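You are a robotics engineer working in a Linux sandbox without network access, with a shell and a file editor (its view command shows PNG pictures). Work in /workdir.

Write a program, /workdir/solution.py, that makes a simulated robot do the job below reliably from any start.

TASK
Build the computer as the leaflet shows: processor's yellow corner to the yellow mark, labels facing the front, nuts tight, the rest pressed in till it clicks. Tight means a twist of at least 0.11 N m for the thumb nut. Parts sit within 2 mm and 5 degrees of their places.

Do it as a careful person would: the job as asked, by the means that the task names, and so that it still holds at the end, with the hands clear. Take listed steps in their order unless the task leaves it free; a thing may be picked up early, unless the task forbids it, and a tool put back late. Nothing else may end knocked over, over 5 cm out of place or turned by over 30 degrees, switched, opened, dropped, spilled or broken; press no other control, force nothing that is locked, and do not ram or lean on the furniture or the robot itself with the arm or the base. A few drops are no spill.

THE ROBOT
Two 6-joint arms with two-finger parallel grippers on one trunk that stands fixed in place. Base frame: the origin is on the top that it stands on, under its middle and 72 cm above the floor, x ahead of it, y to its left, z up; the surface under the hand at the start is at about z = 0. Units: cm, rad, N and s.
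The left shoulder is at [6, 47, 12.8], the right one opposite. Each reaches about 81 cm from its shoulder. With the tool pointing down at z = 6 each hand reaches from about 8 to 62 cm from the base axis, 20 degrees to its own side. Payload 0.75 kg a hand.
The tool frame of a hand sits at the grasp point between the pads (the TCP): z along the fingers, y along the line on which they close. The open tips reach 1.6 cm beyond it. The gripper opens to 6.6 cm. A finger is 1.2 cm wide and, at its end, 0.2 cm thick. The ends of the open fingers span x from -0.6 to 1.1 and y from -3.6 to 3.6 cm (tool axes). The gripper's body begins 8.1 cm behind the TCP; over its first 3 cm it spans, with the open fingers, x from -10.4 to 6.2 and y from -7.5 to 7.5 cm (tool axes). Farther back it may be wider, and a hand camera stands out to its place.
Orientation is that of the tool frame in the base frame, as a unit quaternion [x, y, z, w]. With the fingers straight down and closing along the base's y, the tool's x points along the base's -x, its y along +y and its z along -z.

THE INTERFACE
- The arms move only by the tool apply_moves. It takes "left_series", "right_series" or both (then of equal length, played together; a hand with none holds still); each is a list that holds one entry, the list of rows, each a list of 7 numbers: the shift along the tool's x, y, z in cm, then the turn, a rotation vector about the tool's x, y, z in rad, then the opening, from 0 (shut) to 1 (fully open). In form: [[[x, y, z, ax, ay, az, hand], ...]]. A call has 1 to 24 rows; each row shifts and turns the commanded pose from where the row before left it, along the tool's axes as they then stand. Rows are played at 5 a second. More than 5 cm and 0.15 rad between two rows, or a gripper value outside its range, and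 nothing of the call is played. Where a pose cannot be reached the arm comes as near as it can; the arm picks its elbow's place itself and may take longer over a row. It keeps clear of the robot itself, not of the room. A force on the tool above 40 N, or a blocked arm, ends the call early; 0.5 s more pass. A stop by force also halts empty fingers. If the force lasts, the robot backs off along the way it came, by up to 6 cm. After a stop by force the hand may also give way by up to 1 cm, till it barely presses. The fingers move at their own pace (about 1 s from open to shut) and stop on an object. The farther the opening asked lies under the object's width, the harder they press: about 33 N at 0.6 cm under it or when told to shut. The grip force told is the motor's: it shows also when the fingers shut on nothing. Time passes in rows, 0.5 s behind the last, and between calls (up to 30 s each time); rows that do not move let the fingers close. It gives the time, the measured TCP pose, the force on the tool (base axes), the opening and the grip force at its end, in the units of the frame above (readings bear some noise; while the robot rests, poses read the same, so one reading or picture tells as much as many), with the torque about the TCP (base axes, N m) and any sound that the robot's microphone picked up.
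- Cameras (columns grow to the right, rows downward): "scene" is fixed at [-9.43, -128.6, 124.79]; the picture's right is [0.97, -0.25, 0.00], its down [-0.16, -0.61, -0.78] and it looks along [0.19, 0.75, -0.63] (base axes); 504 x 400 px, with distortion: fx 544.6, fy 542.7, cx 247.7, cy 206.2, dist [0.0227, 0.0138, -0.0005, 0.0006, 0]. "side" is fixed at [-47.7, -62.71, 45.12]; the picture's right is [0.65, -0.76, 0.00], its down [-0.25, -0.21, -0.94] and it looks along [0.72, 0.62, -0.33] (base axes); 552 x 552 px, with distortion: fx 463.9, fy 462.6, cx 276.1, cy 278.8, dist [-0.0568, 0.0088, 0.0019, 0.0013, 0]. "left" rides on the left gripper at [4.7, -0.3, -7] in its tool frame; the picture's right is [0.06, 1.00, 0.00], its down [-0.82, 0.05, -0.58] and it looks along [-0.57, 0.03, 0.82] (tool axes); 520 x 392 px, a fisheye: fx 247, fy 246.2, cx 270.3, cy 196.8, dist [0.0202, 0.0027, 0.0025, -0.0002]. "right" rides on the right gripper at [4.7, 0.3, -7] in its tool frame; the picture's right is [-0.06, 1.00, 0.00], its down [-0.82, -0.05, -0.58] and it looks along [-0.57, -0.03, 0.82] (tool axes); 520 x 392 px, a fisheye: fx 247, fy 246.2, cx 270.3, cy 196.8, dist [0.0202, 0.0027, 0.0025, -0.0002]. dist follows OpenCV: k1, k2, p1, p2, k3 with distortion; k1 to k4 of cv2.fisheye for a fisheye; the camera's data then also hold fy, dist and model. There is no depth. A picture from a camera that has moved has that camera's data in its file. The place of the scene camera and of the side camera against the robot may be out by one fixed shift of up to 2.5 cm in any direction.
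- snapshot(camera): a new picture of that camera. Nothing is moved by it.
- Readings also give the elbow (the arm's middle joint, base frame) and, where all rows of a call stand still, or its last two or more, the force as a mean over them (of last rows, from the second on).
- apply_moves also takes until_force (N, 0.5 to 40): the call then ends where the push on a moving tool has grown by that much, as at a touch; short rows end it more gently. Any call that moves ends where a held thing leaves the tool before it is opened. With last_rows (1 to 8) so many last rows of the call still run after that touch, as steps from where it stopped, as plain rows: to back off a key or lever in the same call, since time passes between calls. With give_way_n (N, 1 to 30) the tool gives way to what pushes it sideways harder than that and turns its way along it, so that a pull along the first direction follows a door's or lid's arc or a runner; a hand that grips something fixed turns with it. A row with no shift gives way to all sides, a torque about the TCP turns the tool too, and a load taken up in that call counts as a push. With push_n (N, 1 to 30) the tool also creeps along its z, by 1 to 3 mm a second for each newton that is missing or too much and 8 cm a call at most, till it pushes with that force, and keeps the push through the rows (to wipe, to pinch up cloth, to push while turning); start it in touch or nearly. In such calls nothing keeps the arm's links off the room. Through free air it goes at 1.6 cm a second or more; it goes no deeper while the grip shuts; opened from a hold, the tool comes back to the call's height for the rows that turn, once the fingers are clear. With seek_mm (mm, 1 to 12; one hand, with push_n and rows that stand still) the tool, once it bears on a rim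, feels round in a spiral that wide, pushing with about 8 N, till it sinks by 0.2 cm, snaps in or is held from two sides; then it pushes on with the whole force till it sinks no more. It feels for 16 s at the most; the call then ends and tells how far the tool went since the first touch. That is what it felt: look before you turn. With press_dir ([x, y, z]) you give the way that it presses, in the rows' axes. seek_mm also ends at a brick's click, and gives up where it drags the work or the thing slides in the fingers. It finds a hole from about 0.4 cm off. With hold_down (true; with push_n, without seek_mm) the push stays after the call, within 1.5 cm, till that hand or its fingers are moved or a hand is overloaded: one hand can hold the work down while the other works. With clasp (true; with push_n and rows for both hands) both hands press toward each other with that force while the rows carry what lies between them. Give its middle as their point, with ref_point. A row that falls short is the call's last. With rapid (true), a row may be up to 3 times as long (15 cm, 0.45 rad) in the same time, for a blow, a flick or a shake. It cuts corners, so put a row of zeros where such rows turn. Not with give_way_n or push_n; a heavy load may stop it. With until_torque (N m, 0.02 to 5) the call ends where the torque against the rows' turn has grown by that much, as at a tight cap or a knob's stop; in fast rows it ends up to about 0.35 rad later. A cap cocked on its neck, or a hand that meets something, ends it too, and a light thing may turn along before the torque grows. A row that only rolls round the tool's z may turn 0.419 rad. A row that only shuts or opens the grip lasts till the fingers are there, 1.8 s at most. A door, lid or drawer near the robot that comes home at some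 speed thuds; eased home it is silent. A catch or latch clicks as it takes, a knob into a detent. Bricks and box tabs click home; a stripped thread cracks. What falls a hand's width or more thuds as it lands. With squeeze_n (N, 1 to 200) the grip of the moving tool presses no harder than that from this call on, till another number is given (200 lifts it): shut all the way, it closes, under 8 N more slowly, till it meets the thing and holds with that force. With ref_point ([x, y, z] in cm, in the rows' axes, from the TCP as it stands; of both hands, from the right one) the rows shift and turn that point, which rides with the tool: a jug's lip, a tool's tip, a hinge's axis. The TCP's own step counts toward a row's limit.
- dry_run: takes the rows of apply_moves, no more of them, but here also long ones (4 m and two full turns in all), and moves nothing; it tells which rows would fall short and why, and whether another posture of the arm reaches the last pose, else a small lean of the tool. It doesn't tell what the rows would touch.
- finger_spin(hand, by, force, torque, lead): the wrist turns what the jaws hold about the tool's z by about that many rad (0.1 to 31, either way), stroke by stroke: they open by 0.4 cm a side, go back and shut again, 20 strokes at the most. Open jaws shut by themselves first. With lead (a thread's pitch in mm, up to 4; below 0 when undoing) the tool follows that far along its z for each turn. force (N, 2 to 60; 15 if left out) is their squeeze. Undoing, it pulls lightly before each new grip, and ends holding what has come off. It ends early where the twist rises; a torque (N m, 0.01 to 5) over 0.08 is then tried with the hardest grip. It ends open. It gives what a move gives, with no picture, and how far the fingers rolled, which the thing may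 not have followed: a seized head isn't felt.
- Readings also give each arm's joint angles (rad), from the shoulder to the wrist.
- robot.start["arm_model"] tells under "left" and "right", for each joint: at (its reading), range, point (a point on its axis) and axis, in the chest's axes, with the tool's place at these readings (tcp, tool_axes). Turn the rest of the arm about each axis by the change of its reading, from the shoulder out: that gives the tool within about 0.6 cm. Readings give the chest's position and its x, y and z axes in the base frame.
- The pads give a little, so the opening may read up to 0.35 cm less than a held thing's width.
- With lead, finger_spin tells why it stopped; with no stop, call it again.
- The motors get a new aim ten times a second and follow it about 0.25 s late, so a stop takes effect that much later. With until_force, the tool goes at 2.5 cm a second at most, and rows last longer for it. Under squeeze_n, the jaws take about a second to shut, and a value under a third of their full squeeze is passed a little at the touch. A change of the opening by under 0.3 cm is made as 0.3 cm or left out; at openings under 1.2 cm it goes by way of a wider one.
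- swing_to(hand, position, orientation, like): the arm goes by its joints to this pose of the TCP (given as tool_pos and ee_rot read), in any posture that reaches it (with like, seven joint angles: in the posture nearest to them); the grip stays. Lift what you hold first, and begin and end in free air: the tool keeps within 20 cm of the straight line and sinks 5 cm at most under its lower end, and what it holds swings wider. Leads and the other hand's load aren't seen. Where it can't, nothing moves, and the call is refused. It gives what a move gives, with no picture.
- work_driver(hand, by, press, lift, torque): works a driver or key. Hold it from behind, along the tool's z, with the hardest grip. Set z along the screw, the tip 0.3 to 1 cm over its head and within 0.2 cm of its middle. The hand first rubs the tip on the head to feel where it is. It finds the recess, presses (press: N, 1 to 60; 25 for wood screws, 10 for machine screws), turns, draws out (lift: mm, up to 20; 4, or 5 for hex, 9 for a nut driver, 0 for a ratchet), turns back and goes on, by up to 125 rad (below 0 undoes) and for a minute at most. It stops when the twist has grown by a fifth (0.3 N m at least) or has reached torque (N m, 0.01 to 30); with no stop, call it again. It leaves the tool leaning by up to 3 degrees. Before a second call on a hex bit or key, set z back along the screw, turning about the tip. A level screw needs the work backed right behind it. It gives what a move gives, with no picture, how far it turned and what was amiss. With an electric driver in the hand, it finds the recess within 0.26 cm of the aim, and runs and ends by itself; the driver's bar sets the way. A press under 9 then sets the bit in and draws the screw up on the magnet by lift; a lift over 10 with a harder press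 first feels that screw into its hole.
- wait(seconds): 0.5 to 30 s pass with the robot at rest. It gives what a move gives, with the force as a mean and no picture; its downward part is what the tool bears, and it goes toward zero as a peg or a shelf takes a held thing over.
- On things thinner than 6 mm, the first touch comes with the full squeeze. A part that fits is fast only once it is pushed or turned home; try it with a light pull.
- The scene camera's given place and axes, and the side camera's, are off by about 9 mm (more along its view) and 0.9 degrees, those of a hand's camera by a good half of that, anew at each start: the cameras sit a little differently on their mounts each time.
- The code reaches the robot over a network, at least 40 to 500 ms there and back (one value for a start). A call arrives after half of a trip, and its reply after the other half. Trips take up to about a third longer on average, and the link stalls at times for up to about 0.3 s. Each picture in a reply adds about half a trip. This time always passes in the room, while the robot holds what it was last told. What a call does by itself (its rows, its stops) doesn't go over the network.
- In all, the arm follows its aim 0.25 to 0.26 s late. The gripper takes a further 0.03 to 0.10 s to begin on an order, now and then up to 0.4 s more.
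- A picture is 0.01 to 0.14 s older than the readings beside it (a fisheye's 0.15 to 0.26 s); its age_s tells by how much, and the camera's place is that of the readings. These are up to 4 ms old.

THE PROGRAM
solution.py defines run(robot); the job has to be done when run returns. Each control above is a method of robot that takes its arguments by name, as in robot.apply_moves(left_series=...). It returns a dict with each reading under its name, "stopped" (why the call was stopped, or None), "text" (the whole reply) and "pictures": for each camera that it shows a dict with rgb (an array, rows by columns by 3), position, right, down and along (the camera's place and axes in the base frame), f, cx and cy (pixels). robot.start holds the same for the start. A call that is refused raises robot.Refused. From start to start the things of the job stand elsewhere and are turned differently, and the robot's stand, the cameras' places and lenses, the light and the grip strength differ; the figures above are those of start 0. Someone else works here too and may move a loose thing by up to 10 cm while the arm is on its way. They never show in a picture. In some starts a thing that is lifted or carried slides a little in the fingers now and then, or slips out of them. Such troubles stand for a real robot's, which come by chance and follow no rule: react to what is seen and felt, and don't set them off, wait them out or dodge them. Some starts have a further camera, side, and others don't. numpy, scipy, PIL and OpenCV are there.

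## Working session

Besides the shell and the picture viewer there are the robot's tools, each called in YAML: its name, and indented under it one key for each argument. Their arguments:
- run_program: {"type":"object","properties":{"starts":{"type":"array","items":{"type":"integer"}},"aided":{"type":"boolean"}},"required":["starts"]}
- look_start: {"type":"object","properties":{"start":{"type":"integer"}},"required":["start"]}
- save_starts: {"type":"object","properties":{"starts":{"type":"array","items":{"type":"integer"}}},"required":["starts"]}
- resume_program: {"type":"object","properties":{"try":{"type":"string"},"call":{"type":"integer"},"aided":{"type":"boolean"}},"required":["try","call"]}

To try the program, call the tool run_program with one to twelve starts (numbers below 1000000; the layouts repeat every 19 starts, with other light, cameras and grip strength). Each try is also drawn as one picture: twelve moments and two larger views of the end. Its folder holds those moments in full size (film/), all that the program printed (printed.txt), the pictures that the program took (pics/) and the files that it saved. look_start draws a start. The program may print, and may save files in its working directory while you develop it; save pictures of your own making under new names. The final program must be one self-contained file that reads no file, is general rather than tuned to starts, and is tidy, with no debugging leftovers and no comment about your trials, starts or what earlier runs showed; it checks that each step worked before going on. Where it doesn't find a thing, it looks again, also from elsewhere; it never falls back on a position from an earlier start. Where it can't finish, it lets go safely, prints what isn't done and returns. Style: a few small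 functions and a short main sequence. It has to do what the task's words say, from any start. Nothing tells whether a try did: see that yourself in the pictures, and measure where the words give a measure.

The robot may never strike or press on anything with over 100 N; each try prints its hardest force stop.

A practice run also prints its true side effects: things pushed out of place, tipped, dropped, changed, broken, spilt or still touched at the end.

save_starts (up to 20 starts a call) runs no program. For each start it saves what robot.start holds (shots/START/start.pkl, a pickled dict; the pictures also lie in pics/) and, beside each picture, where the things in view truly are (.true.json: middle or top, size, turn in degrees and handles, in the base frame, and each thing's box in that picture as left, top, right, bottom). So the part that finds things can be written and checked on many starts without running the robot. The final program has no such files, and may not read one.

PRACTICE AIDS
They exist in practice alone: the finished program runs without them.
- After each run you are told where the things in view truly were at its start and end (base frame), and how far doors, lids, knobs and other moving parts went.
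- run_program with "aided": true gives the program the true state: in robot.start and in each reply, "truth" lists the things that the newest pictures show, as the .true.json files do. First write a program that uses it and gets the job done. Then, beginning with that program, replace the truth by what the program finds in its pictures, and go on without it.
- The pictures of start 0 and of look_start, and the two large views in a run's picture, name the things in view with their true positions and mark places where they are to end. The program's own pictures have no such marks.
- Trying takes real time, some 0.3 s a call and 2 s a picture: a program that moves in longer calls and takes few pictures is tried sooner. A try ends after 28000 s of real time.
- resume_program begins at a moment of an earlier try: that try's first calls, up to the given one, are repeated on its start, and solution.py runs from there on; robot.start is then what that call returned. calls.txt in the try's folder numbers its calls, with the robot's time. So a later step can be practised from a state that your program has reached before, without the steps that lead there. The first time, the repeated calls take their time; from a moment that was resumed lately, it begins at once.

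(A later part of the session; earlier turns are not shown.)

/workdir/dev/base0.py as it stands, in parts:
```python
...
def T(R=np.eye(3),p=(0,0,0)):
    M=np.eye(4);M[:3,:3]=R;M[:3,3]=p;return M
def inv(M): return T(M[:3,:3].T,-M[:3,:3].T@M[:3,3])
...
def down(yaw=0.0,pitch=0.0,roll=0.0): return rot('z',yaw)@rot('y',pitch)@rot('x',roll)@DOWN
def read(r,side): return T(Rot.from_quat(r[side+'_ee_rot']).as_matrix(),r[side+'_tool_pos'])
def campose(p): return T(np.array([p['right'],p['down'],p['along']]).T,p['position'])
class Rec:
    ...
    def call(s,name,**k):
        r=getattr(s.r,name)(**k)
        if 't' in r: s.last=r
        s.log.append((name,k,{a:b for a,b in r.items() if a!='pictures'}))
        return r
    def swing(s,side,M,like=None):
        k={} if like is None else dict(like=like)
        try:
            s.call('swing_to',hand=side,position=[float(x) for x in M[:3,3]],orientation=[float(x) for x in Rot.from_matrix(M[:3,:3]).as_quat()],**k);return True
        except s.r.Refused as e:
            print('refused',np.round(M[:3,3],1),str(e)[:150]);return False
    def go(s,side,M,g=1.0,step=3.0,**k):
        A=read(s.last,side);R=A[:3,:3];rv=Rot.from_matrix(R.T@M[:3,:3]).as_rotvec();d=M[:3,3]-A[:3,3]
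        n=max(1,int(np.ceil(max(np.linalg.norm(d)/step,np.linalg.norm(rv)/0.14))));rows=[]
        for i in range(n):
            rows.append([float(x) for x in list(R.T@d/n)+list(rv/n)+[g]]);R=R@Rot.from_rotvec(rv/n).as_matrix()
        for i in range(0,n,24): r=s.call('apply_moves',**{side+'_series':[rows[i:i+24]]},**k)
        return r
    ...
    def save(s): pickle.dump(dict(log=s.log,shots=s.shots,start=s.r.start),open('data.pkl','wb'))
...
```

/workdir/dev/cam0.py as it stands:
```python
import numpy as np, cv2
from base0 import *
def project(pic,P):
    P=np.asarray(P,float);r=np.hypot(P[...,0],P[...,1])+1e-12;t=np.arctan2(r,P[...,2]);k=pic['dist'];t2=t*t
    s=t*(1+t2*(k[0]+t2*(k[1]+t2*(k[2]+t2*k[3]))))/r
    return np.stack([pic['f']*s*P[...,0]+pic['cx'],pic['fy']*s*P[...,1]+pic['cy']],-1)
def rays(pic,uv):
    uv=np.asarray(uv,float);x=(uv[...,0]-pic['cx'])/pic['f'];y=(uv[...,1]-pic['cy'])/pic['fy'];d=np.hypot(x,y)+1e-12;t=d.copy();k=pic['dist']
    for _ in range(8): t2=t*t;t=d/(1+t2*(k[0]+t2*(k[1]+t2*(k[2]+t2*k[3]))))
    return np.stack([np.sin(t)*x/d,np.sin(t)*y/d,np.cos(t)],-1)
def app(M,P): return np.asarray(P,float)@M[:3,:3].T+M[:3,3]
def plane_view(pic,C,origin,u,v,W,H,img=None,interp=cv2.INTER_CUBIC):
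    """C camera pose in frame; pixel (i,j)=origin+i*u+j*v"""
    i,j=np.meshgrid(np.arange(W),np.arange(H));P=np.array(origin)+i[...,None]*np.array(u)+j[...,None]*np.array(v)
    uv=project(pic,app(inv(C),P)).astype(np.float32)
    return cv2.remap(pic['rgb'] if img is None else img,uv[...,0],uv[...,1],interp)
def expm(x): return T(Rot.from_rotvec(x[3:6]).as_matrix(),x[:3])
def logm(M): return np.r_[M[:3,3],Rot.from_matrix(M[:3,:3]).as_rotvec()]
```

View /workdir/tmp/m.png

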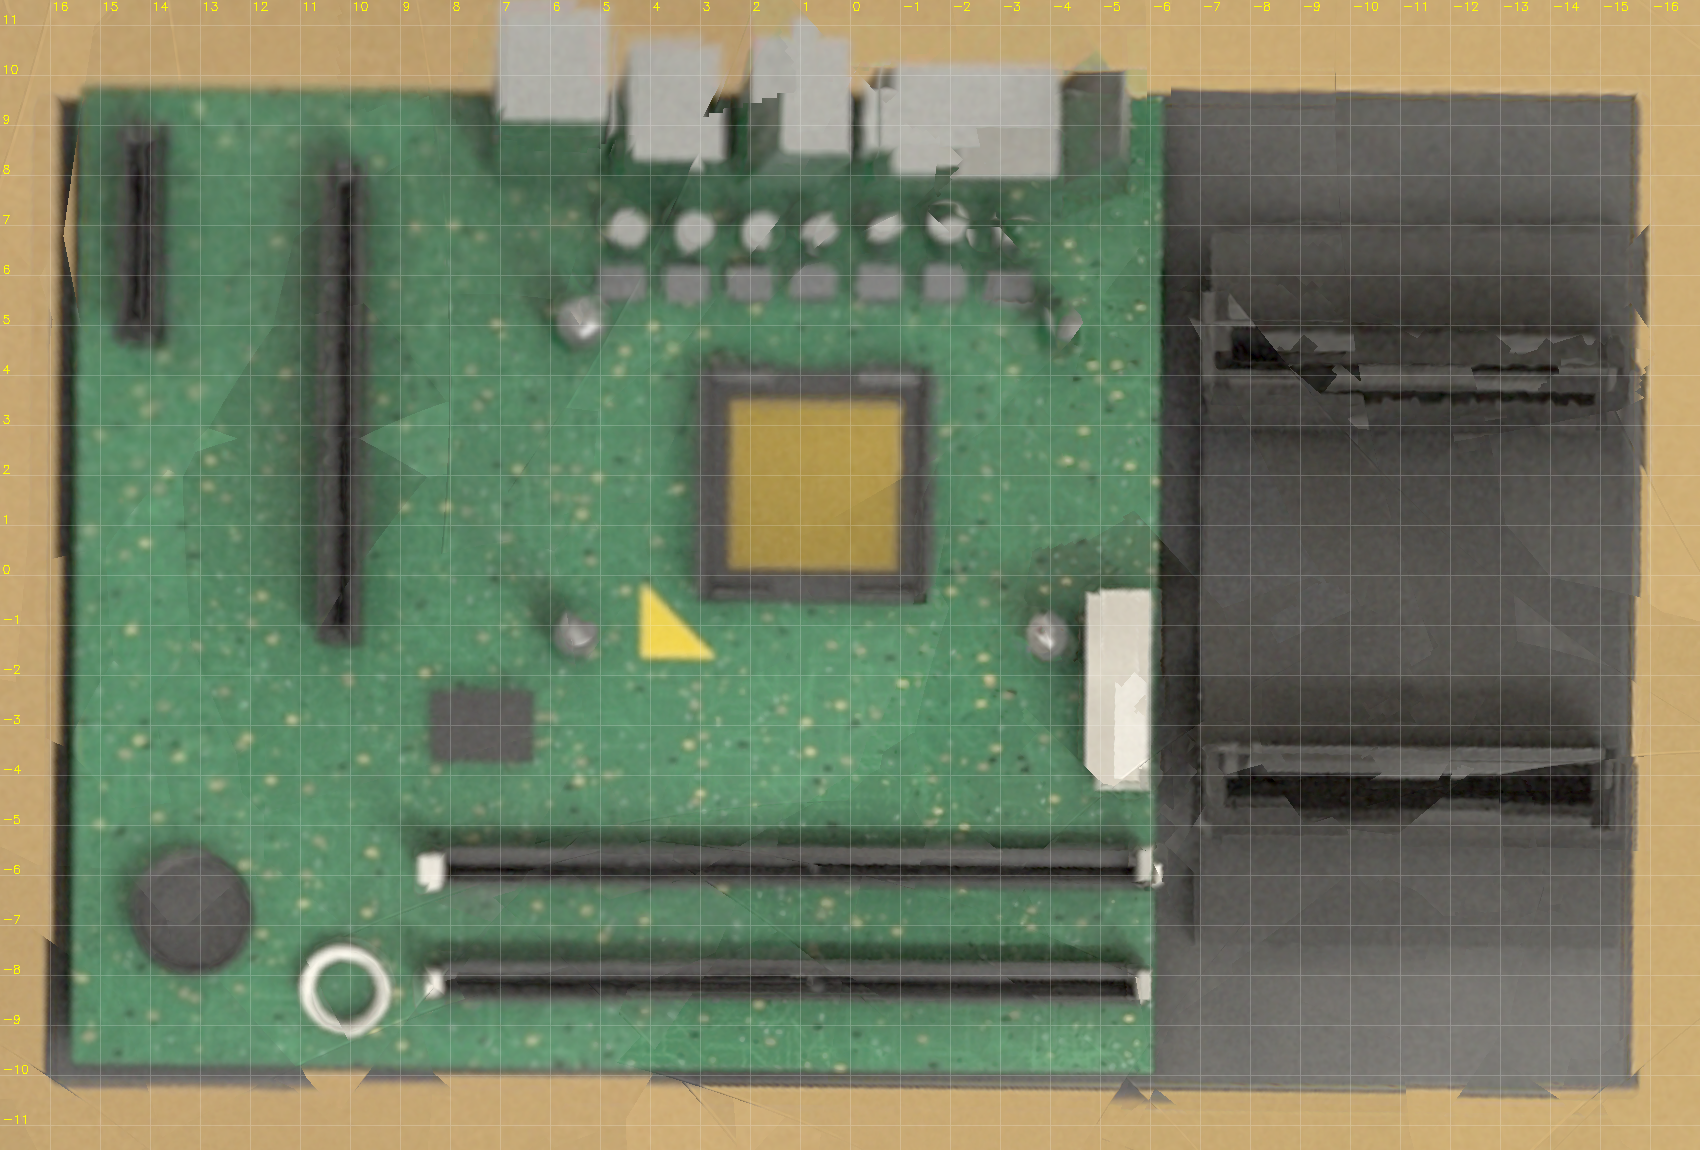

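```bash
cd /workdir; cat > dev/kin0.py <<'E'
from cam0 import *
IDX=[0,1,3,4,5,6]
class Kin:
    def __init__(s,start,side):
        m=start['arm_model'][side];s.at=np.array(m['at'])[IDX];s.pt=np.array(m['point'])[IDX]+np.array(start['chest position']);ax=np.array(m['axis'])[IDX];s.ax=ax/np.linalg.norm(ax,axis=1)[:,None]
        s.M=T(Rot.from_matrix(np.array(m['tool_axes']).T).as_matrix(),np.array(m['tcp'])+np.array(start['chest position']))
    def fk(s,q):
        M=np.eye(4);P=[];A=[]
        for p,a,d in zip(s.pt,s.ax,np.array(q)-s.at):
            P.append(app(M,p));A.append(M[:3,:3]@a);R=Rot.from_rotvec(a*d).as_matrix();M=M@T(R,p-R@p)
        return M@s.M,np.array(P),np.array(A)
    def grav(s,q):
        M,P,A=s.fk(q);com=[(P[1]+P[2])/2,(P[2]+P[3])/2,(P[3]+P[4])/2,(P[4]+P[5])/2,app(M,[-1,0,-9])];m=[.8,.32,.41,.12,.5]
        return np.array([sum(np.cross(c-P[j],[0,0,-9.81*w/100])@A[j] for c,w in list(zip(com,m))[max(j-1,0):]) for j in range(6)])
E
cat > dev/fitk.py <<'E'
import sys;sys.path.insert(0,'/workdir/dev')
from kin0 import *
from scipy.optimize import least_squares
np.set_printoptions(precision=2,suppress=True,linewidth=170)
D=pickle.load(open('runs/004_start3/data.pkl','rb'));F=pickle.load(open('runs/004_start3/sfm.pkl','rb'))
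K={sd:Kin(D['start'],sd) for sd in('left','right')}
print(K['left'].pt,K['left'].ax)
S=[(s,c) for s,c,n in zip(D['shots'],F['C'],F['n']) if n>45]
for s,c in S:
    sd=s['side'];s['q']=np.array(s['read'][sd+'_joint angles'])[IDX];s['g']=K[sd].grav(s['q']);s['fk']=K[sd].fk(s['q'])[0];s['cam']=campose(s['pic'])
    M,P,A=K[sd].fk(s['q']);s['tau']=np.einsum('ij,j->i',np.cross(A,M[:3,3]-P)/100,s['read'][sd+'_contact_force'])+A@s['read'][sd+'_wrist_torque']
print('fk vs read',np.std([logm(inv(s['fk'])@read(s['read'],s['side'])) for s,c in S],0)*[1,1,1,57,57,57],np.mean([logm(inv(s['fk'])@read(s['read'],s['side'])) for s,c in S],0)*[1,1,1,57,57,57])
print('grav range',np.min([s['g'] for s,c in S],0),np.max([s['g'] for s,c in S],0))
print('tau',np.array([s['tau'] for s,c in S[:10]]))
def fit(mode):
    def res(x):
        G=expm(x[:6]);sc=1+x[6];out=[]
        for s,c in S:
            o=7+(s['side']=='right')*30;p=x[o:o+30]
            dq=p[:6].copy()
            if 'g' in mode: dq+=p[12:18]*s['g']
            if 'b' in mode: dq+=p[18:24]*np.tanh(s['g']/0.02)
            if 't' in mode: dq+=p[24:30]*np.tanh(s['tau']/np.array([1,2,1,.2,.2,.1]))
            Ct=K[s['side']].fk(s['q']+dq)[0]@inv(s['fk'])@s['cam']@expm(p[6:12])
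            c2=c.copy();c2[:3,3]*=sc
            e=logm(inv(Ct)@T(p=(33.8,4,0))@G@c2);out.append(e*[1,1,1,15,15,15])
        return np.r_[np.ravel(out),x[7:]*np.tile(np.r_[[.5]*6,[.05]*3,[.5]*3,[.5]*18],2),x[:2]*3,x[3:6]*100]
    r=least_squares(res,np.zeros(67),loss='soft_l1',f_scale=.1);x=r.x;e=r.fun[:6*len(S)].reshape(-1,6)
    print(mode,'rms mm',10*e[:,:3].std(0),'deg',e[:,3:].std(0)/15*57.3,'G',x[:3],x[3:6]*57.3,'scale',round(x[6],4))
    for o in(7,37): p=x[o:o+30];print('  off',p[:6]*57.3,'cam',p[6:9],p[9:12]*57.3,'\n   comp deg/Nm',p[12:18]*57.3,'bl',p[18:24]*57.3,'t',p[24:30]*57.3)
for m in ['','g','gb','gbt']: fit(m)
E
time python3 dev/fitk.py
```

```text
[[ 6.01 47.    8.  ]
 [ 6.01 47.   12.8 ]
 [18.67 28.57 33.67]
 [29.59 12.66 38.92]
 [35.06  4.71 41.55]
 [34.94  4.84 31.08]] [[ 0.    0.   -1.  ]
 [ 0.82  0.57  0.  ]
 [ 0.82  0.57  0.  ]
 [-0.55  0.8  -0.26]
 [ 0.82  0.57 -0.  ]
 [ 0.01 -0.01  1.  ]]
fk vs read [0.03 0.02 0.03 0.06 0.06 0.07] [ 0.   -0.01 -0.    0.   -0.    0.  ]
grav range [ 0.    3.8   2.93 -0.27 -0.17 -0.  ] [0.   7.56 3.28 0.22 0.19 0.  ]
tau [[ 0.3  -1.67 -1.67  0.13 -0.11 -0.01]
 [-0.04 -0.95 -0.52 -0.18  0.25 -0.06]
 [ 0.09 -2.23 -1.77 -0.04 -0.26  0.  ]
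 [ 1.09 -0.81 -4.77 -0.17 -4.12 -0.04]
 [-0.2  -0.81 -0.01  0.03  0.28  0.02]
 [ 1.45  0.75  3.46 -0.41  2.17  0.04]
 [ 0.42 -1.71 -1.44  0.09  0.17  0.02]
 [-0.23 -2.31 -2.06 -0.06 -0.35 -0.04]
 [-0.25 -2.4  -1.42 -0.06  0.14  0.03]
 [ 0.56 -0.29 -4.12  0.25 -3.16  0.  ]]
 rms mm [0.36 0.5  0.21] deg [0.1  0.1  0.07] G [-0.01 -0.29  1.07] [0.06 0.02 0.11] scale -0.0272
  off [-0.82 -0.05 -0.13  2.7   0.42  0.  ] cam [ 0.24 -0.07  0.28] [ 0.24  0.34 -0.16] 
   comp deg/Nm [-0. -0.  0. -0. -0. -0.] bl [-0.  0.  0. -0. -0.  0.] t [-0. -0. -0. -0. -0.  0.]
  off [-1.17  0.14 -0.39  1.08  2.39 -0.71] cam [ 0.2  -0.07 -0.18] [-0.28  0.94 -1.14] 
   comp deg/Nm [0. 0. 0. 0. 0. 0.] bl [0. 0. 0. 0. 0. 0.] t [0. 0. 0. 0. 0. 0.]
g rms mm [0.36 0.49 0.23] deg [0.08 0.1  0.07] G [-0.01 -0.26  1.15] [0.08 0.01 0.12] scale -0.027
  off [-0.82 -0.2  -0.25  2.69  0.43  0.09] cam [ 0.25 -0.04  0.22] [ 0.26  0.3  -0.1 ] 
   comp deg/Nm [-0.    0.02  0.05 -0.6  -0.62  0.15] bl [-0. -0.  0.  0. -0.  0.] t [-0.  0. -0. -0. -0. -0.]
  off [-1.17  0.17 -0.31  1.1   2.41 -0.66] cam [ 0.19 -0.04 -0.23] [-0.27  0.97 -1.2 ] 
   comp deg/Nm [ 0.   -0.   -0.04 -0.43 -0.24  0.22] bl [0. 0. 0. 0. 0. 0.] t [0. 0. 0. 0. 0. 0.]
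gb rms mm [0.35 0.49 0.23] deg [0.08 0.1  0.07] G [-0.01 -0.26  1.15] [0.08 0.01 0.12] scale -0.0269
  off [-0.82 -0.1  -0.13  2.69  0.42 -0.03] cam [ 0.24 -0.04  0.22] [ 0.26  0.37 -0.2 ] 
   comp deg/Nm [ 0.    0.02  0.06 -0.83 -0.37  0.01] bl [-0.   -0.1  -0.13  0.04 -0.03  0.33] t [-0.  0. -0.  0.  0.  0.]
  off [-1.17  0.09 -0.14  1.1   2.4  -0.64] cam [ 0.19 -0.04 -0.24] [-0.27  0.98 -1.22] 
   comp deg/Nm [-0.   -0.   -0.05 -0.38 -0.35  0.02] bl [-0.    0.09 -0.14 -0.01  0.01  0.83] t [0. 0. 0. 0. 0. 0.]
gbt rms mm [0.35 0.48 0.23] deg [0.08 0.1  0.07] G [-0.01 -0.25  1.17] [0.08 0.01 0.14] scale -0.027
  off [-0.82 -0.12 -0.18  2.69  0.45 -0.09] cam [ 0.23 -0.03  0.21] [ 0.26  0.41 -0.25] 
   comp deg/Nm [-0.    0.02  0.08 -0.89 -0.41  0.01] bl [ 0.   -0.12 -0.18  0.04 -0.02  0.31] t [-0.02 -0.   -0.02 -0.02  0.01  0.05]
  off [-1.17  0.09 -0.23  1.11  2.48 -0.72] cam [ 0.2  -0.05 -0.23] [-0.26  0.94 -1.16] 
   comp deg/Nm [ 0.   -0.   -0.03 -0.4  -0.06  0.02] bl [ 0.    0.09 -0.23 -0.01 -0.01  0.94] t [ 0.01  0.03 -0.03  0.03  0.05 -0.02]
real	0m48.376s
user	0m54.561s
sys	0m0.096s
```

```bash
cd /workdir
cat > exp.py <<'E'
def run(robot):
    s=Rec(robot);out=[]
    s.go('right',T(down(),(25,-45,28)))
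    M=T(down(),(34,8,14));s.swing('left',M)
    def row(d,rv=(0,0,0),n=1):
        nonlocal M
        r=s.call('apply_moves',left_series=[[[float(x) for x in list(M[:3,:3].T@d)+list(rv)+[1.0]]]*n])
        for i in range(n): M=M@T(Rot.from_rotvec(rv).as_matrix(),M[:3,:3].T@d)
        out.append((M.copy(),r))
    row(np.zeros(3))
    for k in range(3): out.append((M.copy(),s.call('wait',seconds=2)))
    for ax in (2,0,1):
        e=np.eye(3)[ax]*0.15
        for sg,n in((1,10),(-1,20),(1,10)):
            for i in range(n): row(e*sg)
    for ax in (0,1,2):
        e=np.eye(3)[ax]*0.004
        for sg,n in((1,5),(-1,10),(1,5)):
            for i in range(n): row(np.zeros(3),e*sg)
    pickle.dump(out,open('out.pkl','wb'));s.save()
E
cat dev/base0.py exp.py > solution.py
```

```text
(no output)
```

run_program:
  starts: [3]

```text
start 3: the program ran to its end; ended at 211 s after 186 calls; force stops 0; side effects: none; picture: runs/005_start3/film.png
truly, at the start (base frame, cm): processor middle [27.3, -19.5, 1.5], turned -10.0 degrees; heat sink middle [8.0, -21.2, 1.7], turned 41.0 degrees; thumb nut middle [33.3, -17.5, 2.6], turned -90.0 degrees; thumb nut middle [33.3, -21.0, 2.6], turned -90.0 degrees; thumb nut middle [33.3, -24.5, 2.6], turned -90.0 degrees; thumb nut middle [33.3, -28.0, 2.6], turned -90.0 degrees; cooling fan middle [58.5, -23.3, 0.8], turned 94.0 degrees; memory stick middle [30.5, 35.3, 2.3], turned -19.0 degrees; memory stick middle [29.1, 31.0, 2.3], turned -19.0 degrees; graphics card middle [33.7, 44.9, 4.1], turned -109.0 degrees; network card middle [26.8, 42.2, 1.0], turned -51.0 degrees; disk drive middle [37.3, -32.0, 5.6], turned -90.0 degrees; disk drive middle [41.9, -32.0, 5.6], turned -90.0 degrees; coin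 cell middle [27.2, -24.3, 1.5], turned -90.0 degrees; beeper middle [22.6, -38.6, 0.6], turned 93.0 degrees; mainboard frame middle [33.8, 4.0, 2.5], turned -90.0 degrees
truly, at the end (base frame, cm): processor middle [27.3, -19.5, 1.5], turned -10.0 degrees; heat sink middle [8.0, -21.2, 1.7], turned 41.0 degrees; thumb nut middle [33.3, -17.5, 2.6], turned -90.0 degrees; thumb nut middle [33.3, -21.0, 2.6], turned -90.0 degrees; thumb nut middle [33.3, -24.5, 2.6], turned -90.0 degrees; thumb nut middle [33.3, -28.0, 2.6], turned -90.0 degrees; cooling fan middle [58.5, -23.3, 0.8], turned 94.0 degrees; memory stick middle [30.5, 35.3, 2.3], turned -19.0 degrees; memory stick middle [29.1, 31.0, 2.3], turned -19.0 degrees; graphics card middle [33.7, 44.9, 4.1], turned -109.0 degrees; network card middle [26.8, 42.2, 1.0], turned -51.0 degrees; disk drive middle [37.3, -32.0, 5.6], turned -90.0 degrees; disk drive middle [41.9, -32.0, 5.6], turned -90.0 degrees; coin cell middle [27.2, -24.3, 1.5], turned -90.0 degrees; beeper middle [22.6, -38.6, 0.6], turned 93.0 degrees; mainboard frame middle [33.8, 4.0, 2.5], turned -90.0 degrees
```

```bash
cd /workdir; cat > dev/an.py <<'E'
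import sys,glob;sys.path.insert(0,'/workdir/dev')
from kin0 import *
np.set_printoptions(precision=2,suppress=True,linewidth=170)
d=sorted(glob.glob('runs/*'))[-1]
D=pickle.load(open(d+'/data.pkl','rb'));O=pickle.load(open(d+'/out.pkl','rb'));K=Kin(D['start'],'left')
def jac(q):
    M,P,A=K.fk(q);return np.r_[np.cross(A,M[:3,3]-P).T,A.T]
def err(A,B): return np.r_[A[:3,3]-B[:3,3],Rot.from_matrix(A[:3,:3]@B[:3,:3].T).as_rotvec()]
for i,(M,r) in enumerate(O):
    if (i>44 and i%3) or i>150: continue
    q=np.array(r['left_joint angles'])[IDX];J=jac(q);e=err(M,read(r,'left'));tau=J.T@np.r_[np.array(r['left_contact_force'])/100,r['left_wrist_torque']]
    print(i,M[:3,3],r['left_tool_pos'],np.round(1000*np.linalg.solve(J,e)).astype(int),tau)
E
python3 dev/an.py
```

```text
0 [34.  8. 14.] [33.82, 7.99, 12.38] [ -3 -30  -6  -1   3  -2] [ 0.13 -0.42 -4.55  0.15 -3.31  0.05]
1 [34.  8. 14.] [33.82, 8.01, 12.41] [ -1 -29  -7  -4   4  -1] [ 0.21  0.02 -3.77  0.18 -2.94  0.04]
2 [34.  8. 14.] [33.82, 8.02, 12.46] [ -2 -27  -8  -2   4  -1] [ 0.26  0.02 -3.3   0.16 -2.55  0.03]
3 [34.  8. 14.] [33.82, 8.04, 12.5] [ -2 -26  -8  -2   3  -1] [ 0.3   0.43 -2.42  0.19 -2.07  0.03]
4 [34.    8.   14.15] [33.82, 8.04, 12.51] [ -1 -26 -13  -3  10  -1] [ 0.54  1.12 -1.03  0.24 -1.53  0.02]
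5 [34.   8.  14.3] [33.76, 8.15, 12.64] [ -2 -26 -15  -2   5  -1] [0.12 2.79 2.39 0.06 0.31 0.01]
6 [34.    8.   14.45] [33.79, 8.18, 12.78] [ -1 -25 -16  -2   5   0] [ 0.06  2.6   2.55 -0.06  0.51  0.  ]
7 [34.   8.  14.6] [33.8, 8.15, 12.96] [  0 -27 -12  -3   2  -2] [ 0.45  2.54  2.51  0.15  0.51 -0.02]
8 [34.    8.   14.75] [33.83, 8.13, 13.12] [  0 -28 -10  -3   1  -2] [0.1  2.46 2.45 0.05 0.52 0.05]
9 [34.   8.  14.9] [33.81, 8.17, 13.16] [  0 -28 -14  -2   3  -2] [ 0.17  2.17  0.89  0.02 -0.64  0.01]
10 [34.    8.   15.05] [33.82, 8.15, 13.38] [  0 -28 -11  -2   1  -2] [-0.13  2.23  1.95 -0.02  0.23  0.03]
11 [34.   8.  15.2] [33.79, 8.21, 13.45] [ -1 -27 -15  -1   3  -3] [0.4  2.81 2.06 0.16 0.02 0.03]
12 [34.    8.   15.35] [33.8, 8.21, 13.57] [  0 -27 -16  -1   4  -2] [ 0.09  2.79  1.89 -0.01 -0.12  0.02]
13 [34.   8.  15.5] [33.8, 8.17, 13.66] [ -1 -29 -16  -1   5  -3] [0.22 2.12 1.71 0.06 0.08 0.03]
14 [34.    8.   15.35] [33.8, 8.16, 13.7] [ -1 -27 -12  -2   1  -2] [ 0.33  2.18  1.06  0.1  -0.34 -0.02]
15 [34.   8.  15.2] [33.82, 8.18, 13.71] [ -1 -25 -10   0  -2  -3] [ 0.38  0.58 -0.91  0.13 -0.87  0.02]
16 [34.    8.   15.05] [33.88, 8.11, 13.73] [  0 -24  -5  -1  -3  -2] [ 0.03  0.22 -2.06 -0.05 -1.59 -0.02]
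17 [34.   8.  14.9] [33.89, 8.06, 13.67] [  0 -23  -4  -3  -2  -1] [ 0.24 -0.77 -3.6   0.09 -2.37 -0.02]
18 [34.    8.   14.75] [33.91, 8.03, 13.66] [  0 -22  -1  -3  -4  -2] [-0.17 -1.11 -3.57 -0.13 -2.16 -0.01]
19 [34.   8.  14.6] [33.95, 8.03, 13.54] [  0 -22   0  -1  -3  -2] [-0.01 -1.19 -3.64 -0.06 -2.17 -0.04]
20 [34.    8.   14.45] [33.94, 8.05, 13.48] [  0 -21   1  -1  -6  -2] [ 0.18 -0.52 -2.56  0.06 -1.61 -0.01]
21 [34.   8.  14.3] [33.97, 8.01, 13.47] [  1 -21   6  -3  -9  -1] [ 0.08 -1.33 -3.31  0.   -1.81  0.01]
22 [34.    8.   14.15] [33.93, 8.04, 13.24] [  0 -20   1  -3  -5  -1] [-0.19 -0.87 -3.13 -0.08 -1.92  0.01]
23 [34.  8. 14.] [33.93, 8.05, 13.1] [  0 -17  -2  -2  -1  -1] [ 0.13 -1.41 -3.15  0.02 -1.65  0.01]
24 [34.    8.   13.85] [33.95, 8.01, 13.05] [  0 -18   3  -2  -6  -2] [-0.29 -1.44 -2.58 -0.12 -1.18  0.  ]
25 [34.   8.  13.7] [33.97, 7.99, 12.96] [  0 -17   3  -2  -4  -2] [-0.62 -1.32 -2.7  -0.28 -1.32  0.02]
26 [34.    8.   13.55] [33.98, 7.97, 12.94] [  0 -16   5  -3  -6  -1] [-0.04 -1.36 -2.56 -0.04 -1.17 -0.02]
27 [34.   8.  13.4] [33.96, 8.0, 12.75] [  0 -15   2  -3  -4  -1] [-0.17 -1.35 -2.39 -0.07 -1.05  0.03]
28 [34.    8.   13.25] [33.96, 7.97, 12.66] [ -1 -15   4  -1  -5  -2] [ 0.02 -1.7  -2.12 -0.01 -0.62 -0.01]
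29 [34.   8.  13.1] [33.92, 8.09, 12.35] [  0 -13  -4  -2  -1  -1] [ 0.13 -0.81 -1.25  0.07 -0.4   0.03]
30 [34.    8.   12.95] [33.91, 8.08, 12.27] [  0 -13  -2  -2  -4  -2] [ 0.02 -2.06 -2.84 -0.02 -1.02  0.  ]
31 [34.   8.  12.8] [33.92, 8.07, 12.17] [  1 -12  -1  -3  -3  -1] [-0.33 -2.03 -2.77 -0.21 -0.98 -0.04]
32 [34.    8.   12.65] [33.93, 8.05, 12.09] [  0 -12   0  -1  -4  -2] [ 0.12 -1.41 -2.16  0.02 -0.8   0.  ]
33 [34.   8.  12.5] [33.95, 8.03, 12.07] [  0 -11   3  -2  -6  -1] [ 0.01 -1.94 -2.37 -0.04 -0.71  0.01]
34 [34.    8.   12.65] [33.94, 8.04, 12.05] [  0 -11  -2  -2  -1  -1] [ 0.25 -0.77 -0.73  0.09 -0.14  0.  ]
35 [34.   8.  12.8] [33.92, 8.05, 12.02] [  0 -12  -7  -2   5  -1] [0.15 0.14 0.64 0.05 0.2  0.04]
36 [34.    8.   12.95] [33.89, 8.09, 12.02] [  0 -14  -9  -2   4  -2] [ 0.01  0.8   1.41  0.01  0.52 -0.01]
37 [34.   8.  13.1] [33.8, 8.2, 12.05] [  0 -14 -13  -3   3  -1] [-0.23  0.85  1.96 -0.14  0.9  -0.01]
38 [34.    8.   13.25] [33.78, 8.23, 12.07] [  0 -15 -15  -3   4  -1] [-0.23  2.02  2.97 -0.1   1.13  0.01]
39 [34.   8.  13.4] [33.86, 8.18, 12.34] [  2 -16 -10  -4   1   0] [-0.05  2.29  3.71 -0.01  1.63  0.02]
40 [34.    8.   13.55] [33.87, 8.17, 12.37] [  2 -18 -12  -4   4   0] [0.6  1.35 2.08 0.25 0.78 0.02]
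41 [34.   8.  13.7] [33.84, 8.22, 12.39] [  2 -18 -15  -5   5   1] [0.36 1.92 3.18 0.12 1.37 0.03]
42 [34.    8.   13.85] [33.89, 8.16, 12.64] [  1 -19 -10  -3   2   0] [-0.14  1.88  2.83 -0.04  1.13  0.05]
43 [34.  8. 14.] [33.86, 8.2, 12.66] [  1 -20 -13  -3   3   0] [-0.11  1.6   2.68 -0.    1.13  0.03]
44 [34.15  8.   14.  ] [33.85, 8.2, 12.7] [ -1 -17 -17  -4   4  -3] [-0.01  2.31  3.3   0.01  1.27  0.02]
45 [34.3  8.  14. ] [34.03, 8.17, 13.0] [ -2 -13 -13  -1   0  -2] [0.23 1.94 3.85 0.08 1.95 0.01]
48 [34.75  8.   14.  ] [34.42, 8.11, 13.22] [ -3  -6 -17  -3   6  -3] [0.29 1.79 4.81 0.14 2.85 0.02]
51 [35.2  8.  14. ] [34.85, 8.09, 13.27] [ -4  -5 -16  -3   4  -3] [0.36 1.48 4.81 0.16 3.02 0.04]
54 [35.35  8.   14.  ] [35.21, 8.06, 13.29] [ -1 -11  -6  -2   0   0] [ 0.36 -0.88  0.31  0.13  0.73 -0.01]
57 [34.9  8.  14. ] [34.99, 8.08, 13.06] [  3 -22   5  -2  -6   3] [-0.29 -1.2  -3.16 -0.13 -1.83 -0.03]
60 [34.45  8.   14.  ] [34.4, 8.07, 12.52] [  1 -32   3  -3  -7   2] [-0.39 -0.13 -4.36 -0.2  -3.33 -0.03]
63 [34.  8. 14.] [34.01, 8.17, 12.33] [  3 -33  -3  -2  -2   3] [-0.07 -0.13 -4.42 -0.08 -3.35 -0.02]
66 [33.55  8.   14.  ] [33.62, 8.11, 12.43] [  4 -34   2  -3  -5   2] [ 0.06 -0.65 -5.    0.02 -3.55 -0.05]
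69 [33.1  8.  14. ] [33.2, 8.11, 12.41] [  4 -36   4  -2  -7   4] [-0.13 -0.62 -4.92 -0.06 -3.45 -0.02]
72 [32.65  8.   14.  ] [32.74, 8.15, 12.44] [  4 -33  -1  -2  -2   5] [-0.16 -0.51 -4.89 -0.1  -3.45 -0.05]
75 [32.8  8.  14. ] [32.59, 8.12, 12.53] [ -1 -26  -9  -4   1   0] [ 0.02  1.17 -0.08 -0.01 -0.66  0.  ]
78 [33.25  8.   14.  ] [32.88, 8.17, 12.74] [ -3 -16 -17  -4   4  -2] [0.28 2.07 3.2  0.14 1.29 0.03]
81 [33.7  8.  14. ] [33.4, 8.18, 13.21] [ -2  -7 -16  -3   3  -3] [0.41 1.32 4.35 0.16 2.64 0.03]
84 [34.    8.15 14.  ] [33.76, 8.19, 13.23] [ -2 -10 -10  -3   3  -2] [-0.24 -0.54 -0.15 -0.1   0.21  0.08]
87 [34.   8.6 14. ] [33.85, 8.51, 12.97] [ -2 -25   5  -3  -7  -2] [ 0.53 -0.84 -3.44  0.23 -2.17  0.01]
90 [34.    9.05 14.  ] [33.9, 8.92, 12.5] [ -3 -37   8  -1  -7  -3] [-0.06 -0.8  -4.89  0.01 -3.35  0.04]
93 [34.   9.5 14. ] [33.85, 9.37, 12.5] [ -3 -36   7  -3  -7  -3] [ 0.05 -0.73 -4.85  0.07 -3.28  0.05]
96 [34.    9.05 14.  ] [33.91, 9.32, 12.61] [  3 -21 -14  -2   4   3] [-0.01  2.17  2.74 -0.02  0.87  0.04]
99 [34.   8.6 14. ] [33.98, 8.89, 13.21] [  4  -8 -15  -3   5   5] [-0.06  1.07  4.05 -0.08  2.48 -0.05]
102 [34.    8.15 14.  ] [33.98, 8.55, 13.22] [  6  -4 -20  -3   7   6] [ 0.24  1.57  4.46  0.08  2.59 -0.04]
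105 [34.   7.7 14. ] [34.02, 8.06, 13.31] [  5  -7 -13  -1   1   4] [ 0.04  1.72  4.67 -0.01  2.76 -0.03]
108 [34.    7.25 14.  ] [34.07, 7.62, 13.27] [  7  -6 -15  -3   4   5] [ 0.14  1.95  4.7   0.05  2.69 -0.01]
111 [34.   6.8 14. ] [34.02, 7.13, 13.22] [  5  -6 -16  -3   6   6] [ 0.02  1.75  4.89 -0.01  2.99 -0.03]
114 [34.    6.65 14.  ] [34.05, 6.82, 13.24] [  4 -12  -6  -3   1   4] [ 0.17 -0.25  0.13  0.06  0.14 -0.01]
117 [34.   7.1 14. ] [33.86, 7.08, 12.71] [ -1 -26   0  -4  -3  -1] [ 0.22 -1.05 -4.24  0.11 -2.8   0.04]
120 [34.    7.55 14.  ] [33.87, 7.53, 12.34] [ -1 -35   0  -4  -2  -2] [ 0.12 -1.22 -5.22  0.08 -3.49  0.06]
123 [34.  8. 14.] [33.84, 7.96, 12.32] [ -2 -36   1  -2  -4  -4] [ 0.38 -0.25 -4.58  0.18 -3.41 -0.  ]
126 [34.  8. 14.] [33.77, 8.03, 12.35] [ -4 -32  -4   1  -3  -6] [ 0.34 -0.3  -4.81  0.04 -3.55  0.  ]
129 [34.  8. 14.] [33.84, 7.99, 12.44] [ -2 -30  -4  -1   1  -2] [ 0.5   0.19 -3.03  0.15 -2.44  0.01]
132 [34.  8. 14.] [33.82, 8.11, 12.68] [  0 -23  -8  -5   0   1] [0.09 1.84 2.65 0.16 1.02 0.03]
135 [34.  8. 14.] [33.99, 8.23, 12.86] [  3 -15 -15  -2   8   2] [0.17 1.62 3.04 0.18 1.44 0.01]
138 [34.  8. 14.] [33.9, 8.23, 13.05] [  2  -7 -20  -1  12   0] [-0.42  1.6   3.44 -0.09  1.79  0.02]
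141 [34.  8. 14.] [33.86, 8.11, 13.06] [ -1 -15  -8   1   1  -3] [ 0.12 -0.89 -2.17 -0.07 -1.07 -0.01]
144 [34.  8. 14.] [33.83, 8.07, 13.05] [ -3 -18  -2   1  -5  -7] [ 0.23 -0.28 -0.58 -0.03 -0.1   0.  ]
147 [34.  8. 14.] [33.86, 8.13, 13.05] [ -1 -13 -12   0   4  -4] [ 0.1   1.04  2.25 -0.    1.07  0.04]
150 [34.  8. 14.] [33.87, 8.13, 13.08] [  1 -15  -8  -4   0  -1] [0.33 0.64 2.22 0.14 1.37 0.02]
```

```bash
cd /workdir
cat > dev/an.py <<'E'
import sys,glob;sys.path.insert(0,'/workdir/dev')
from kin0 import *
from scipy.optimize import least_squares
np.set_printoptions(precision=4,suppress=True,linewidth=170)
D=pickle.load(open('runs/004_start3/data.pkl','rb'))
def Rm(a,t): return Rot.from_rotvec(np.eye(3)[a]*t).as_matrix()
def fk(q,x):
    R1=Rm(2,q[0]);R2=R1@Rm(1,q[1]-np.pi/2+x[3]);R3=R1@Rm(1,q[1]+q[2]-np.pi/2)
    R=R3@Rm(0,q[3])@Rm(1,q[4])@Rm(0,q[5])@np.array([[0,0,1],[0,1,0],[-1,0,0.]])@Rot.from_rotvec(x[10:13]).as_matrix()
    return T(R,x[:3]+R2[:,0]*x[4]+R3[:,0]*x[5]+R@x[6:9])
for sd in('left','right'):
  rs=[r for _,_,r in D['log'] if 't' in r][::2]
  for sg in ([-1,1,1,-1,1,-1],[1,1,1,1,1,1]):
    def res(x): return np.ravel([logm(inv(fk(np.array(r[sd+'_joint angles'])[IDX]*sg,x))@read(r,sd))*[1,1,1,30,30,30] for r in rs])
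    r=least_squares(res,np.r_[6,47 if sd=='left' else -47,12.8,.197,30.6,30,0,0,20,0,0,0,0],max_nfev=12);print(sd,sg,r.x,r.fun.std())
for i in range(0,19,3):
    s=pickle.load(open(f'shots/{i}/start.pkl','rb'));print(s['chest position'],s['chest axes'][0],inv(read(s,'left'))@campose(s['pictures']['left']) if i==0 else logm(inv(read(s,'left'))@campose(s['pictures']['left'])))
E
python3 dev/an.py
```

```text
left [-1, 1, 1, -1, 1, -1] [  6.0025  46.9883  12.791    0.1961  30.5739  29.993    0.0082   0.0035  19.9604 204.4679  -0.      -0.0007  -0.0007] 0.023862950924005255
left [1, 1, 1, 1, 1, 1] [  50.1044   42.1299   20.816    -0.7692  -27.0749  -46.6073    3.0657    1.2433  -18.3932 -373.9774    0.0531   -0.0012   -0.2145] 15.845320874400281
right [-1, 1, 1, -1, 1, -1] [ 44.1231 -32.6845  30.7194  -0.7715 -14.9122 -24.241    8.9432  -5.8786  -1.8958  -0.      -0.0226  -0.0028   0.0025] 16.188364444938824
right [1, 1, 1, 1, 1, 1] [  5.9889 -47.0094  12.8035   0.196   30.5966  30.0019   0.0116  -0.0036  19.976  -68.156    0.0001  -0.0012   0.0006] 0.023360241251080716
[0.01, -0.0, 12.81] [1.0, -0.0002, 0.0] [[ 0.0598 -0.8175 -0.5729  4.6942]
 [ 0.9982  0.0488  0.0346 -0.2601]
 [-0.0005 -0.574   0.8189 -6.9768]
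 [ 0.      0.      0.      1.    ]]
[0.01, -0.0, 12.8] [1.0, -0.0002, 0.0] [ 4.717  -0.3336 -6.9674 -0.4906 -0.4602  1.4606]
[-0.0, 0.02, 12.8] [1.0, 0.0, 0.0] [ 4.6677 -0.276  -6.9459 -0.489  -0.4612  1.46  ]
[0.0, -0.01, 12.79] [1.0, -0.0002, 0.0] [ 4.7343 -0.2502 -6.9863 -0.4884 -0.4603  1.4592]
[-0.01, 0.01, 12.79] [1.0, -0.0002, 0.0] [ 4.7393 -0.2803 -6.946  -0.4897 -0.4619  1.4587]
[0.0, 0.02, 12.8] [1.0, -0.0002, 0.0] [ 4.7279 -0.2507 -6.9371 -0.4899 -0.4625  1.4594]
[0.0, 0.01, 12.8] [1.0, 0.0, 0.0] [ 4.7045 -0.3108 -6.9775 -0.4899 -0.46    1.4601]
```

```bash
cd /workdir; mkdir -p src; cat > src/geo.py <<'E'
import itertools

import cv2
import numpy as np
from scipy.spatial.transform import Rotation

X, Y, Z = np.eye(3)


# ---------------------------------------------------------------- poses (4 x 4 matrices, cm)

def pose(rot=np.eye(3), at=(0, 0, 0)):
    rot, at = np.asarray(rot, float), np.asarray(at, float)
    out = np.zeros(np.broadcast_shapes(rot.shape[:-2], at.shape[:-1]) + (4, 4))
    out[..., :3, :3], out[..., :3, 3], out[..., 3, 3] = rot, at, 1
    return out


def shift(x=0.0, y=0.0, z=0.0):
    return pose(at=(x, y, z))


def rot(axis, angle):
    """Rotation matrices about the coordinate axis 0, 1 or 2."""
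    c, s, i, j = np.cos(angle), np.sin(angle), (axis + 1) % 3, (axis + 2) % 3
    out = np.zeros(np.shape(angle) + (3, 3))
    out[..., axis, axis], out[..., i, i], out[..., j, j], out[..., j, i], out[..., i, j] = 1, c, c, s, -s
    return out


def turn(axis, degrees):
    return pose(rot(axis, np.radians(degrees)))


def inv(m):
    back = np.swapaxes(m[..., :3, :3], -1, -2)
    return pose(back, -(back @ m[..., :3, 3:])[..., 0])


def carry(m, points):
    return np.asarray(points, float) @ np.swapaxes(m[..., :3, :3], -1, -2) + (m[..., None, :3, 3] if m.ndim > 2 else m[:3, 3])


def from_twist(v):
    return pose(cv2.Rodrigues(np.asarray(v[3:6], float))[0], v[:3])


def to_twist(m):
    return np.r_[m[:3, 3], Rotation.from_matrix(m[:3, :3]).as_rotvec()]


def unit(v):
    return v / (np.linalg.norm(v, axis=-1, keepdims=True) + 1e-12)


def wrap(angle):
    return (angle + np.pi) % (2 * np.pi) - np.pi


def apart(a, b):
    """Distance (cm) and angle (degrees) between two poses."""
    v = to_twist(inv(a) @ b)
    return np.linalg.norm(v[:3]), np.degrees(np.linalg.norm(v[3:]))


def heading(m, axis=0):
    return np.degrees(np.arctan2(m[1, axis], m[0, axis]))


DOWN = turn(1, 180)
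E
cat > src/arm.py <<'E'
from geo import *


# ---------------------------------------------------------------- the arms

JOINT_LOW = np.array([-3.0, -1.75, 0.30, -2.95, -1.75, -2.98])
JOINT_HIGH = np.array([3.0, 1.18, 2.95, 2.95, 2.14, 2.98])
STIFFNESS = np.array([100.0, 140.0, 160.0, 15.0, 35.0, 10.0])   # N m / rad
FRICTION = np.array([4.0, 14.0, 9.0, 2.0, 3.0, 4.0]) * 1e-3     # rad by which a moving joint trails its aim
ELBOW_KINK = 0.196


class Arm:
    """One arm. Its joints are the readings plus offsets that the hand's camera calibrates."""

    def __init__(self, robot, side):
        self.robot, self.side = robot, side
        model = robot.start["arm_model"][side]
        points = np.array(model["point"] + [model["tcp"]]) + robot.start["chest position"]
        self.shoulder = points[1]
        self.links = [np.linalg.norm(points[a] - points[b]) for a, b in ((1, 3), (3, 5), (5, 7))]
        self.signs = np.array([1, 1, 1, 1, 1, 1] if model["axis"][0][2] > 0 else [-1, 1, 1, -1, 1, -1])
        self.offset, self.lean, self.opening = np.zeros(6), np.zeros(6), 1.0
        self.take(robot.start)

    def take(self, reply):
        self.reply = reply
        rough = np.array(reply[self.side + "_joint angles"])[[0, 1, 3, 4, 5, 6]] * self.signs
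        tool = pose(Rotation.from_quat(reply[self.side + "_ee_rot"]).as_matrix(), reply[self.side + "_tool_pos"])
        self.read = self.ik(tool, rough)
        self.width = reply[self.side + "_grip_width"]

    @property
    def joints(self):
        return self.read + self.offset

    @property
    def tool(self):
        return self.fk(self.joints)

    def frames(self, q):
        """Tool pose, a point on each joint's axis, and the axes."""
        base = rot(2, q[..., 0])
        upper = base @ rot(1, q[..., 1] - np.pi / 2 + ELBOW_KINK)
        fore = base @ rot(1, q[..., 1] + q[..., 2] - np.pi / 2)
        rolled = fore @ rot(0, q[..., 3])
        hand = rolled @ rot(1, q[..., 4]) @ rot(0, q[..., 5]) @ rot(1, np.pi / 2)
        elbow = self.shoulder + self.links[0] * upper[..., 0]
        wrist = elbow + self.links[1] * fore[..., 0]
        shoulder = np.broadcast_to(self.shoulder, elbow.shape)
        return (pose(hand, wrist + self.links[2] * hand[..., 2]),
                np.stack([shoulder, shoulder, elbow, wrist, wrist, wrist], -2),
                np.stack([base[..., 2], base[..., 1], base[..., 1], fore[..., 0], rolled[..., 1], hand[..., 2]], -2))

    def fk(self, q):
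        return self.frames(q)[0]

    def jacobian(self, q, point=None):
        tool, points, axes = self.frames(q)
        return np.r_[np.cross(axes, (tool[:3, 3] if point is None else point) - points).T, axes.T]

    def ik(self, tool, near=None):
        """Joints for tool poses (nan where out of reach), with the wrist as in near."""
        upper, fore, hand = self.links
        wrist = tool[..., :3, 3] - hand * tool[..., :3, 2] - self.shoulder
        reach, flat = np.linalg.norm(wrist, axis=-1), np.hypot(wrist[..., 0], wrist[..., 1])
        with np.errstate(invalid="ignore"):
            bend = np.arccos((reach ** 2 - upper ** 2 - fore ** 2) / (2 * upper * fore))
        rise = np.arctan2(wrist[..., 2], flat) + np.arctan2(fore * np.sin(bend), upper + fore * np.cos(bend))
        swing = np.arctan2(wrist[..., 1], wrist[..., 0])
        rest = np.swapaxes(rot(2, swing) @ rot(1, bend - rise), -1, -2) @ tool[..., :3, :3] @ rot(1, -np.pi / 2)
        q = np.stack([swing, np.pi / 2 - ELBOW_KINK - rise, bend + ELBOW_KINK,
                      np.arctan2(rest[..., 1, 0], -rest[..., 2, 0]), np.arccos(np.clip(rest[..., 0, 0], -1, 1)),
                      np.arctan2(rest[..., 0, 1], rest[..., 0, 2])], -1)
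        flipped = wrap(q * [1, 1, 1, 1, -1, 1] + [0, 0, 0, np.pi, 0, np.pi])
        near = np.zeros(6) if near is None else near
        return np.where(np.abs(wrap(q - near))[..., 3:4] <= np.pi / 2 + 0.4, q, flipped)

    def reaches(self, q):
        read = q - self.offset
        return np.all((read > JOINT_LOW) & (read < JOINT_HIGH), -1)

    def sag(self, q):
        points = self.frames(q)[1]
        out = np.linalg.norm((points[3] - points[[0, 2]])[:, :2], axis=1)
        return np.array([0, -4.0e-4 * out[0], -2.0e-4 * out[1], 0, 0, 0])

    def rows(self, path, extra=np.zeros(6)):
        """Rows that take the joints along path, leading each joint by what its friction holds back."""
        q, lean = self.read, self.lean
        aims = [q + self.sag(q) + lean * FRICTION]
        for goal in np.asarray(path) - self.offset:
            way = np.sign(goal - q)
            lean = lean + way * np.clip(0.9 - lean * way, 0, None) * np.clip(np.abs(goal - q) / 1.2e-3 - 0.25, 0, 1)
            q = goal
            aims.append(q + self.sag(q) + lean * FRICTION + extra)
        rows = []
        for a, b in itertools.pairwise(aims):
            for count in itertools.count(1):
                poses = self.fk(np.linspace(a, b, count + 1))
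                steps = np.array([to_twist(m) for m in inv(poses[:-1]) @ poses[1:]])
                if np.linalg.norm(steps[:, :3], axis=1).max() < 4.5 and np.linalg.norm(steps[:, 3:], axis=1).max() < 0.145:
                    break
            rows += [[float(v) for v in step] + [float(self.opening)] for step in steps]
        return rows, aims[-1]

    def play(self, rows, **options):
        for i in range(0, len(rows), 24):
            self.take(self.robot.apply_moves(**{self.side + "_series": [rows[i:i + 24]]}, **options))
            if self.reply["stopped"]:
                break
        return self.reply

    def follow(self, path, **options):
        rows, aim = self.rows(path)
        self.play(rows, **options)
        self.lean = np.clip((aim - self.read - self.sag(self.read)) / FRICTION, -1, 1)
        return self.reply

    def line(self, goal, step=2.5, **options):
        """Straight move of the tool."""
        start = self.tool
        far, angle = apart(start, goal)
        twist, path = to_twist(inv(start) @ goal), [self.joints]
        for part in np.linspace(0, 1, int(max(far / step, angle / 8)) + 2)[1:]:
            path.append(self.ik(start @ from_twist(twist * part), path[-1]))
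        return self.follow(path[1:], **options)

    def settle(self, goal, within=0.03, tries=10):
        for _ in range(tries):
            far, angle = apart(self.tool, goal)
            if far < within and angle < within * 12:
                return True
            self.line(goal)
        return False

    def sweep(self, q, step=3.5):
        """Move by the joints."""
        far = max(apart(self.tool, self.fk(q))[0] / step, np.abs(q - self.joints).max() / 0.13)
        return self.follow(np.linspace(self.joints, q, int(far) + 2)[1:])
E
cat > dev/hook.py <<'E'
import pickle, sys, time, os
sys.path.insert(0,'/workdir/src'); sys.path.insert(0,'/workdir/dev')
class Spy:
    """robot wrapper that logs all calls (development only)"""
    def __init__(s,robot): s._r=robot; s.start=robot.start; s.Refused=robot.Refused; s.log=[]; s.last=robot.start; s.shots=[]; s.tag=''
    def __getattr__(s,name):
        def f(**k):
            r=getattr(s._r,name)(**k)
            lean={a:b for a,b in r.items() if a!='pictures'}
            if 't' in r: s.last=lean
            s.log.append((name,k,lean))
            for c,p in r.get('pictures',{}).items(): s.shots.append(dict(pic=p,side=c,tag=s.tag,read=s.last,truth=r.get('truth'),call=len(s.log)))
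            return r
        return f
    def save(s): pickle.dump(dict(log=s.log,shots=s.shots,start=s.start),open('data.pkl','wb'))
E
cat > solution.py <<'E'
import sys; sys.path.insert(0,'/workdir/dev')
from hook import *
from arm import *
def run(robot):
    r=Spy(robot);rng=np.random.default_rng(0);out=[]
    L,R=Arm(r,'left'),Arm(r,'right')
    R.line(shift(25,-45,28)@DOWN)
    for i in range(24):
        while True:
            g=shift(rng.uniform(18,42),rng.uniform(-2,45),rng.uniform(14,16))@turn(2,rng.uniform(-150,50))@turn(1,rng.choice([0,0,25]))@DOWN
            if L.reaches(L.ik(g)): break
        L.sweep(L.ik(g))
        for k in range(7):
            out.append(('settle',i,k,g,L.read.copy(),L.ik(g,L.read),L.lean.copy()))
            L.line(g)
        for k in range(6):
            g=shift(z=-0.3)@g;L.line(g)
            out.append(('down',i,k,g,L.read.copy(),L.ik(g,L.read),L.lean.copy()))
    pickle.dump(out,open('out.pkl','wb'));r.save()
E
cat > dev/an.py <<'E'
import sys,glob;sys.path.insert(0,'/workdir/dev')
from hook import *
from arm import *
np.set_printoptions(precision=2,suppress=True,linewidth=170)
d=sorted(glob.glob('runs/*'))[-1]
D=pickle.load(open(d+'/data.pkl','rb'));O=pickle.load(open(d+'/out.pkl','rb'))
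class F: start=D['start']
L=Arm(F,'left')
for kind,n in(('settle',7),('down',6)):
  for k in range(n):
    o=[x for x in O if x[0]==kind and x[2]==k]
    e=np.array([L.fk(x[4])[:3,3]-x[3][:3,3] for x in o])*10;a=np.array([apart(L.fk(x[4]),x[3])[1] for x in o]);dq=np.array([x[4]-x[5] for x in o])*1e3
    print(kind,k,'rms mm',np.sqrt((e**2).mean(0)),'max',np.abs(e).max(0),'deg',a.mean().round(2),'dq',np.sqrt((dq**2).mean(0)))
for x in O[13*3:13*5]: print(x[0],(x[4]-x[5])*1e3,x[6],(L.fk(x[4])[:3,3]-x[3][:3,3])*10)
E
```

```text
(no output)
```

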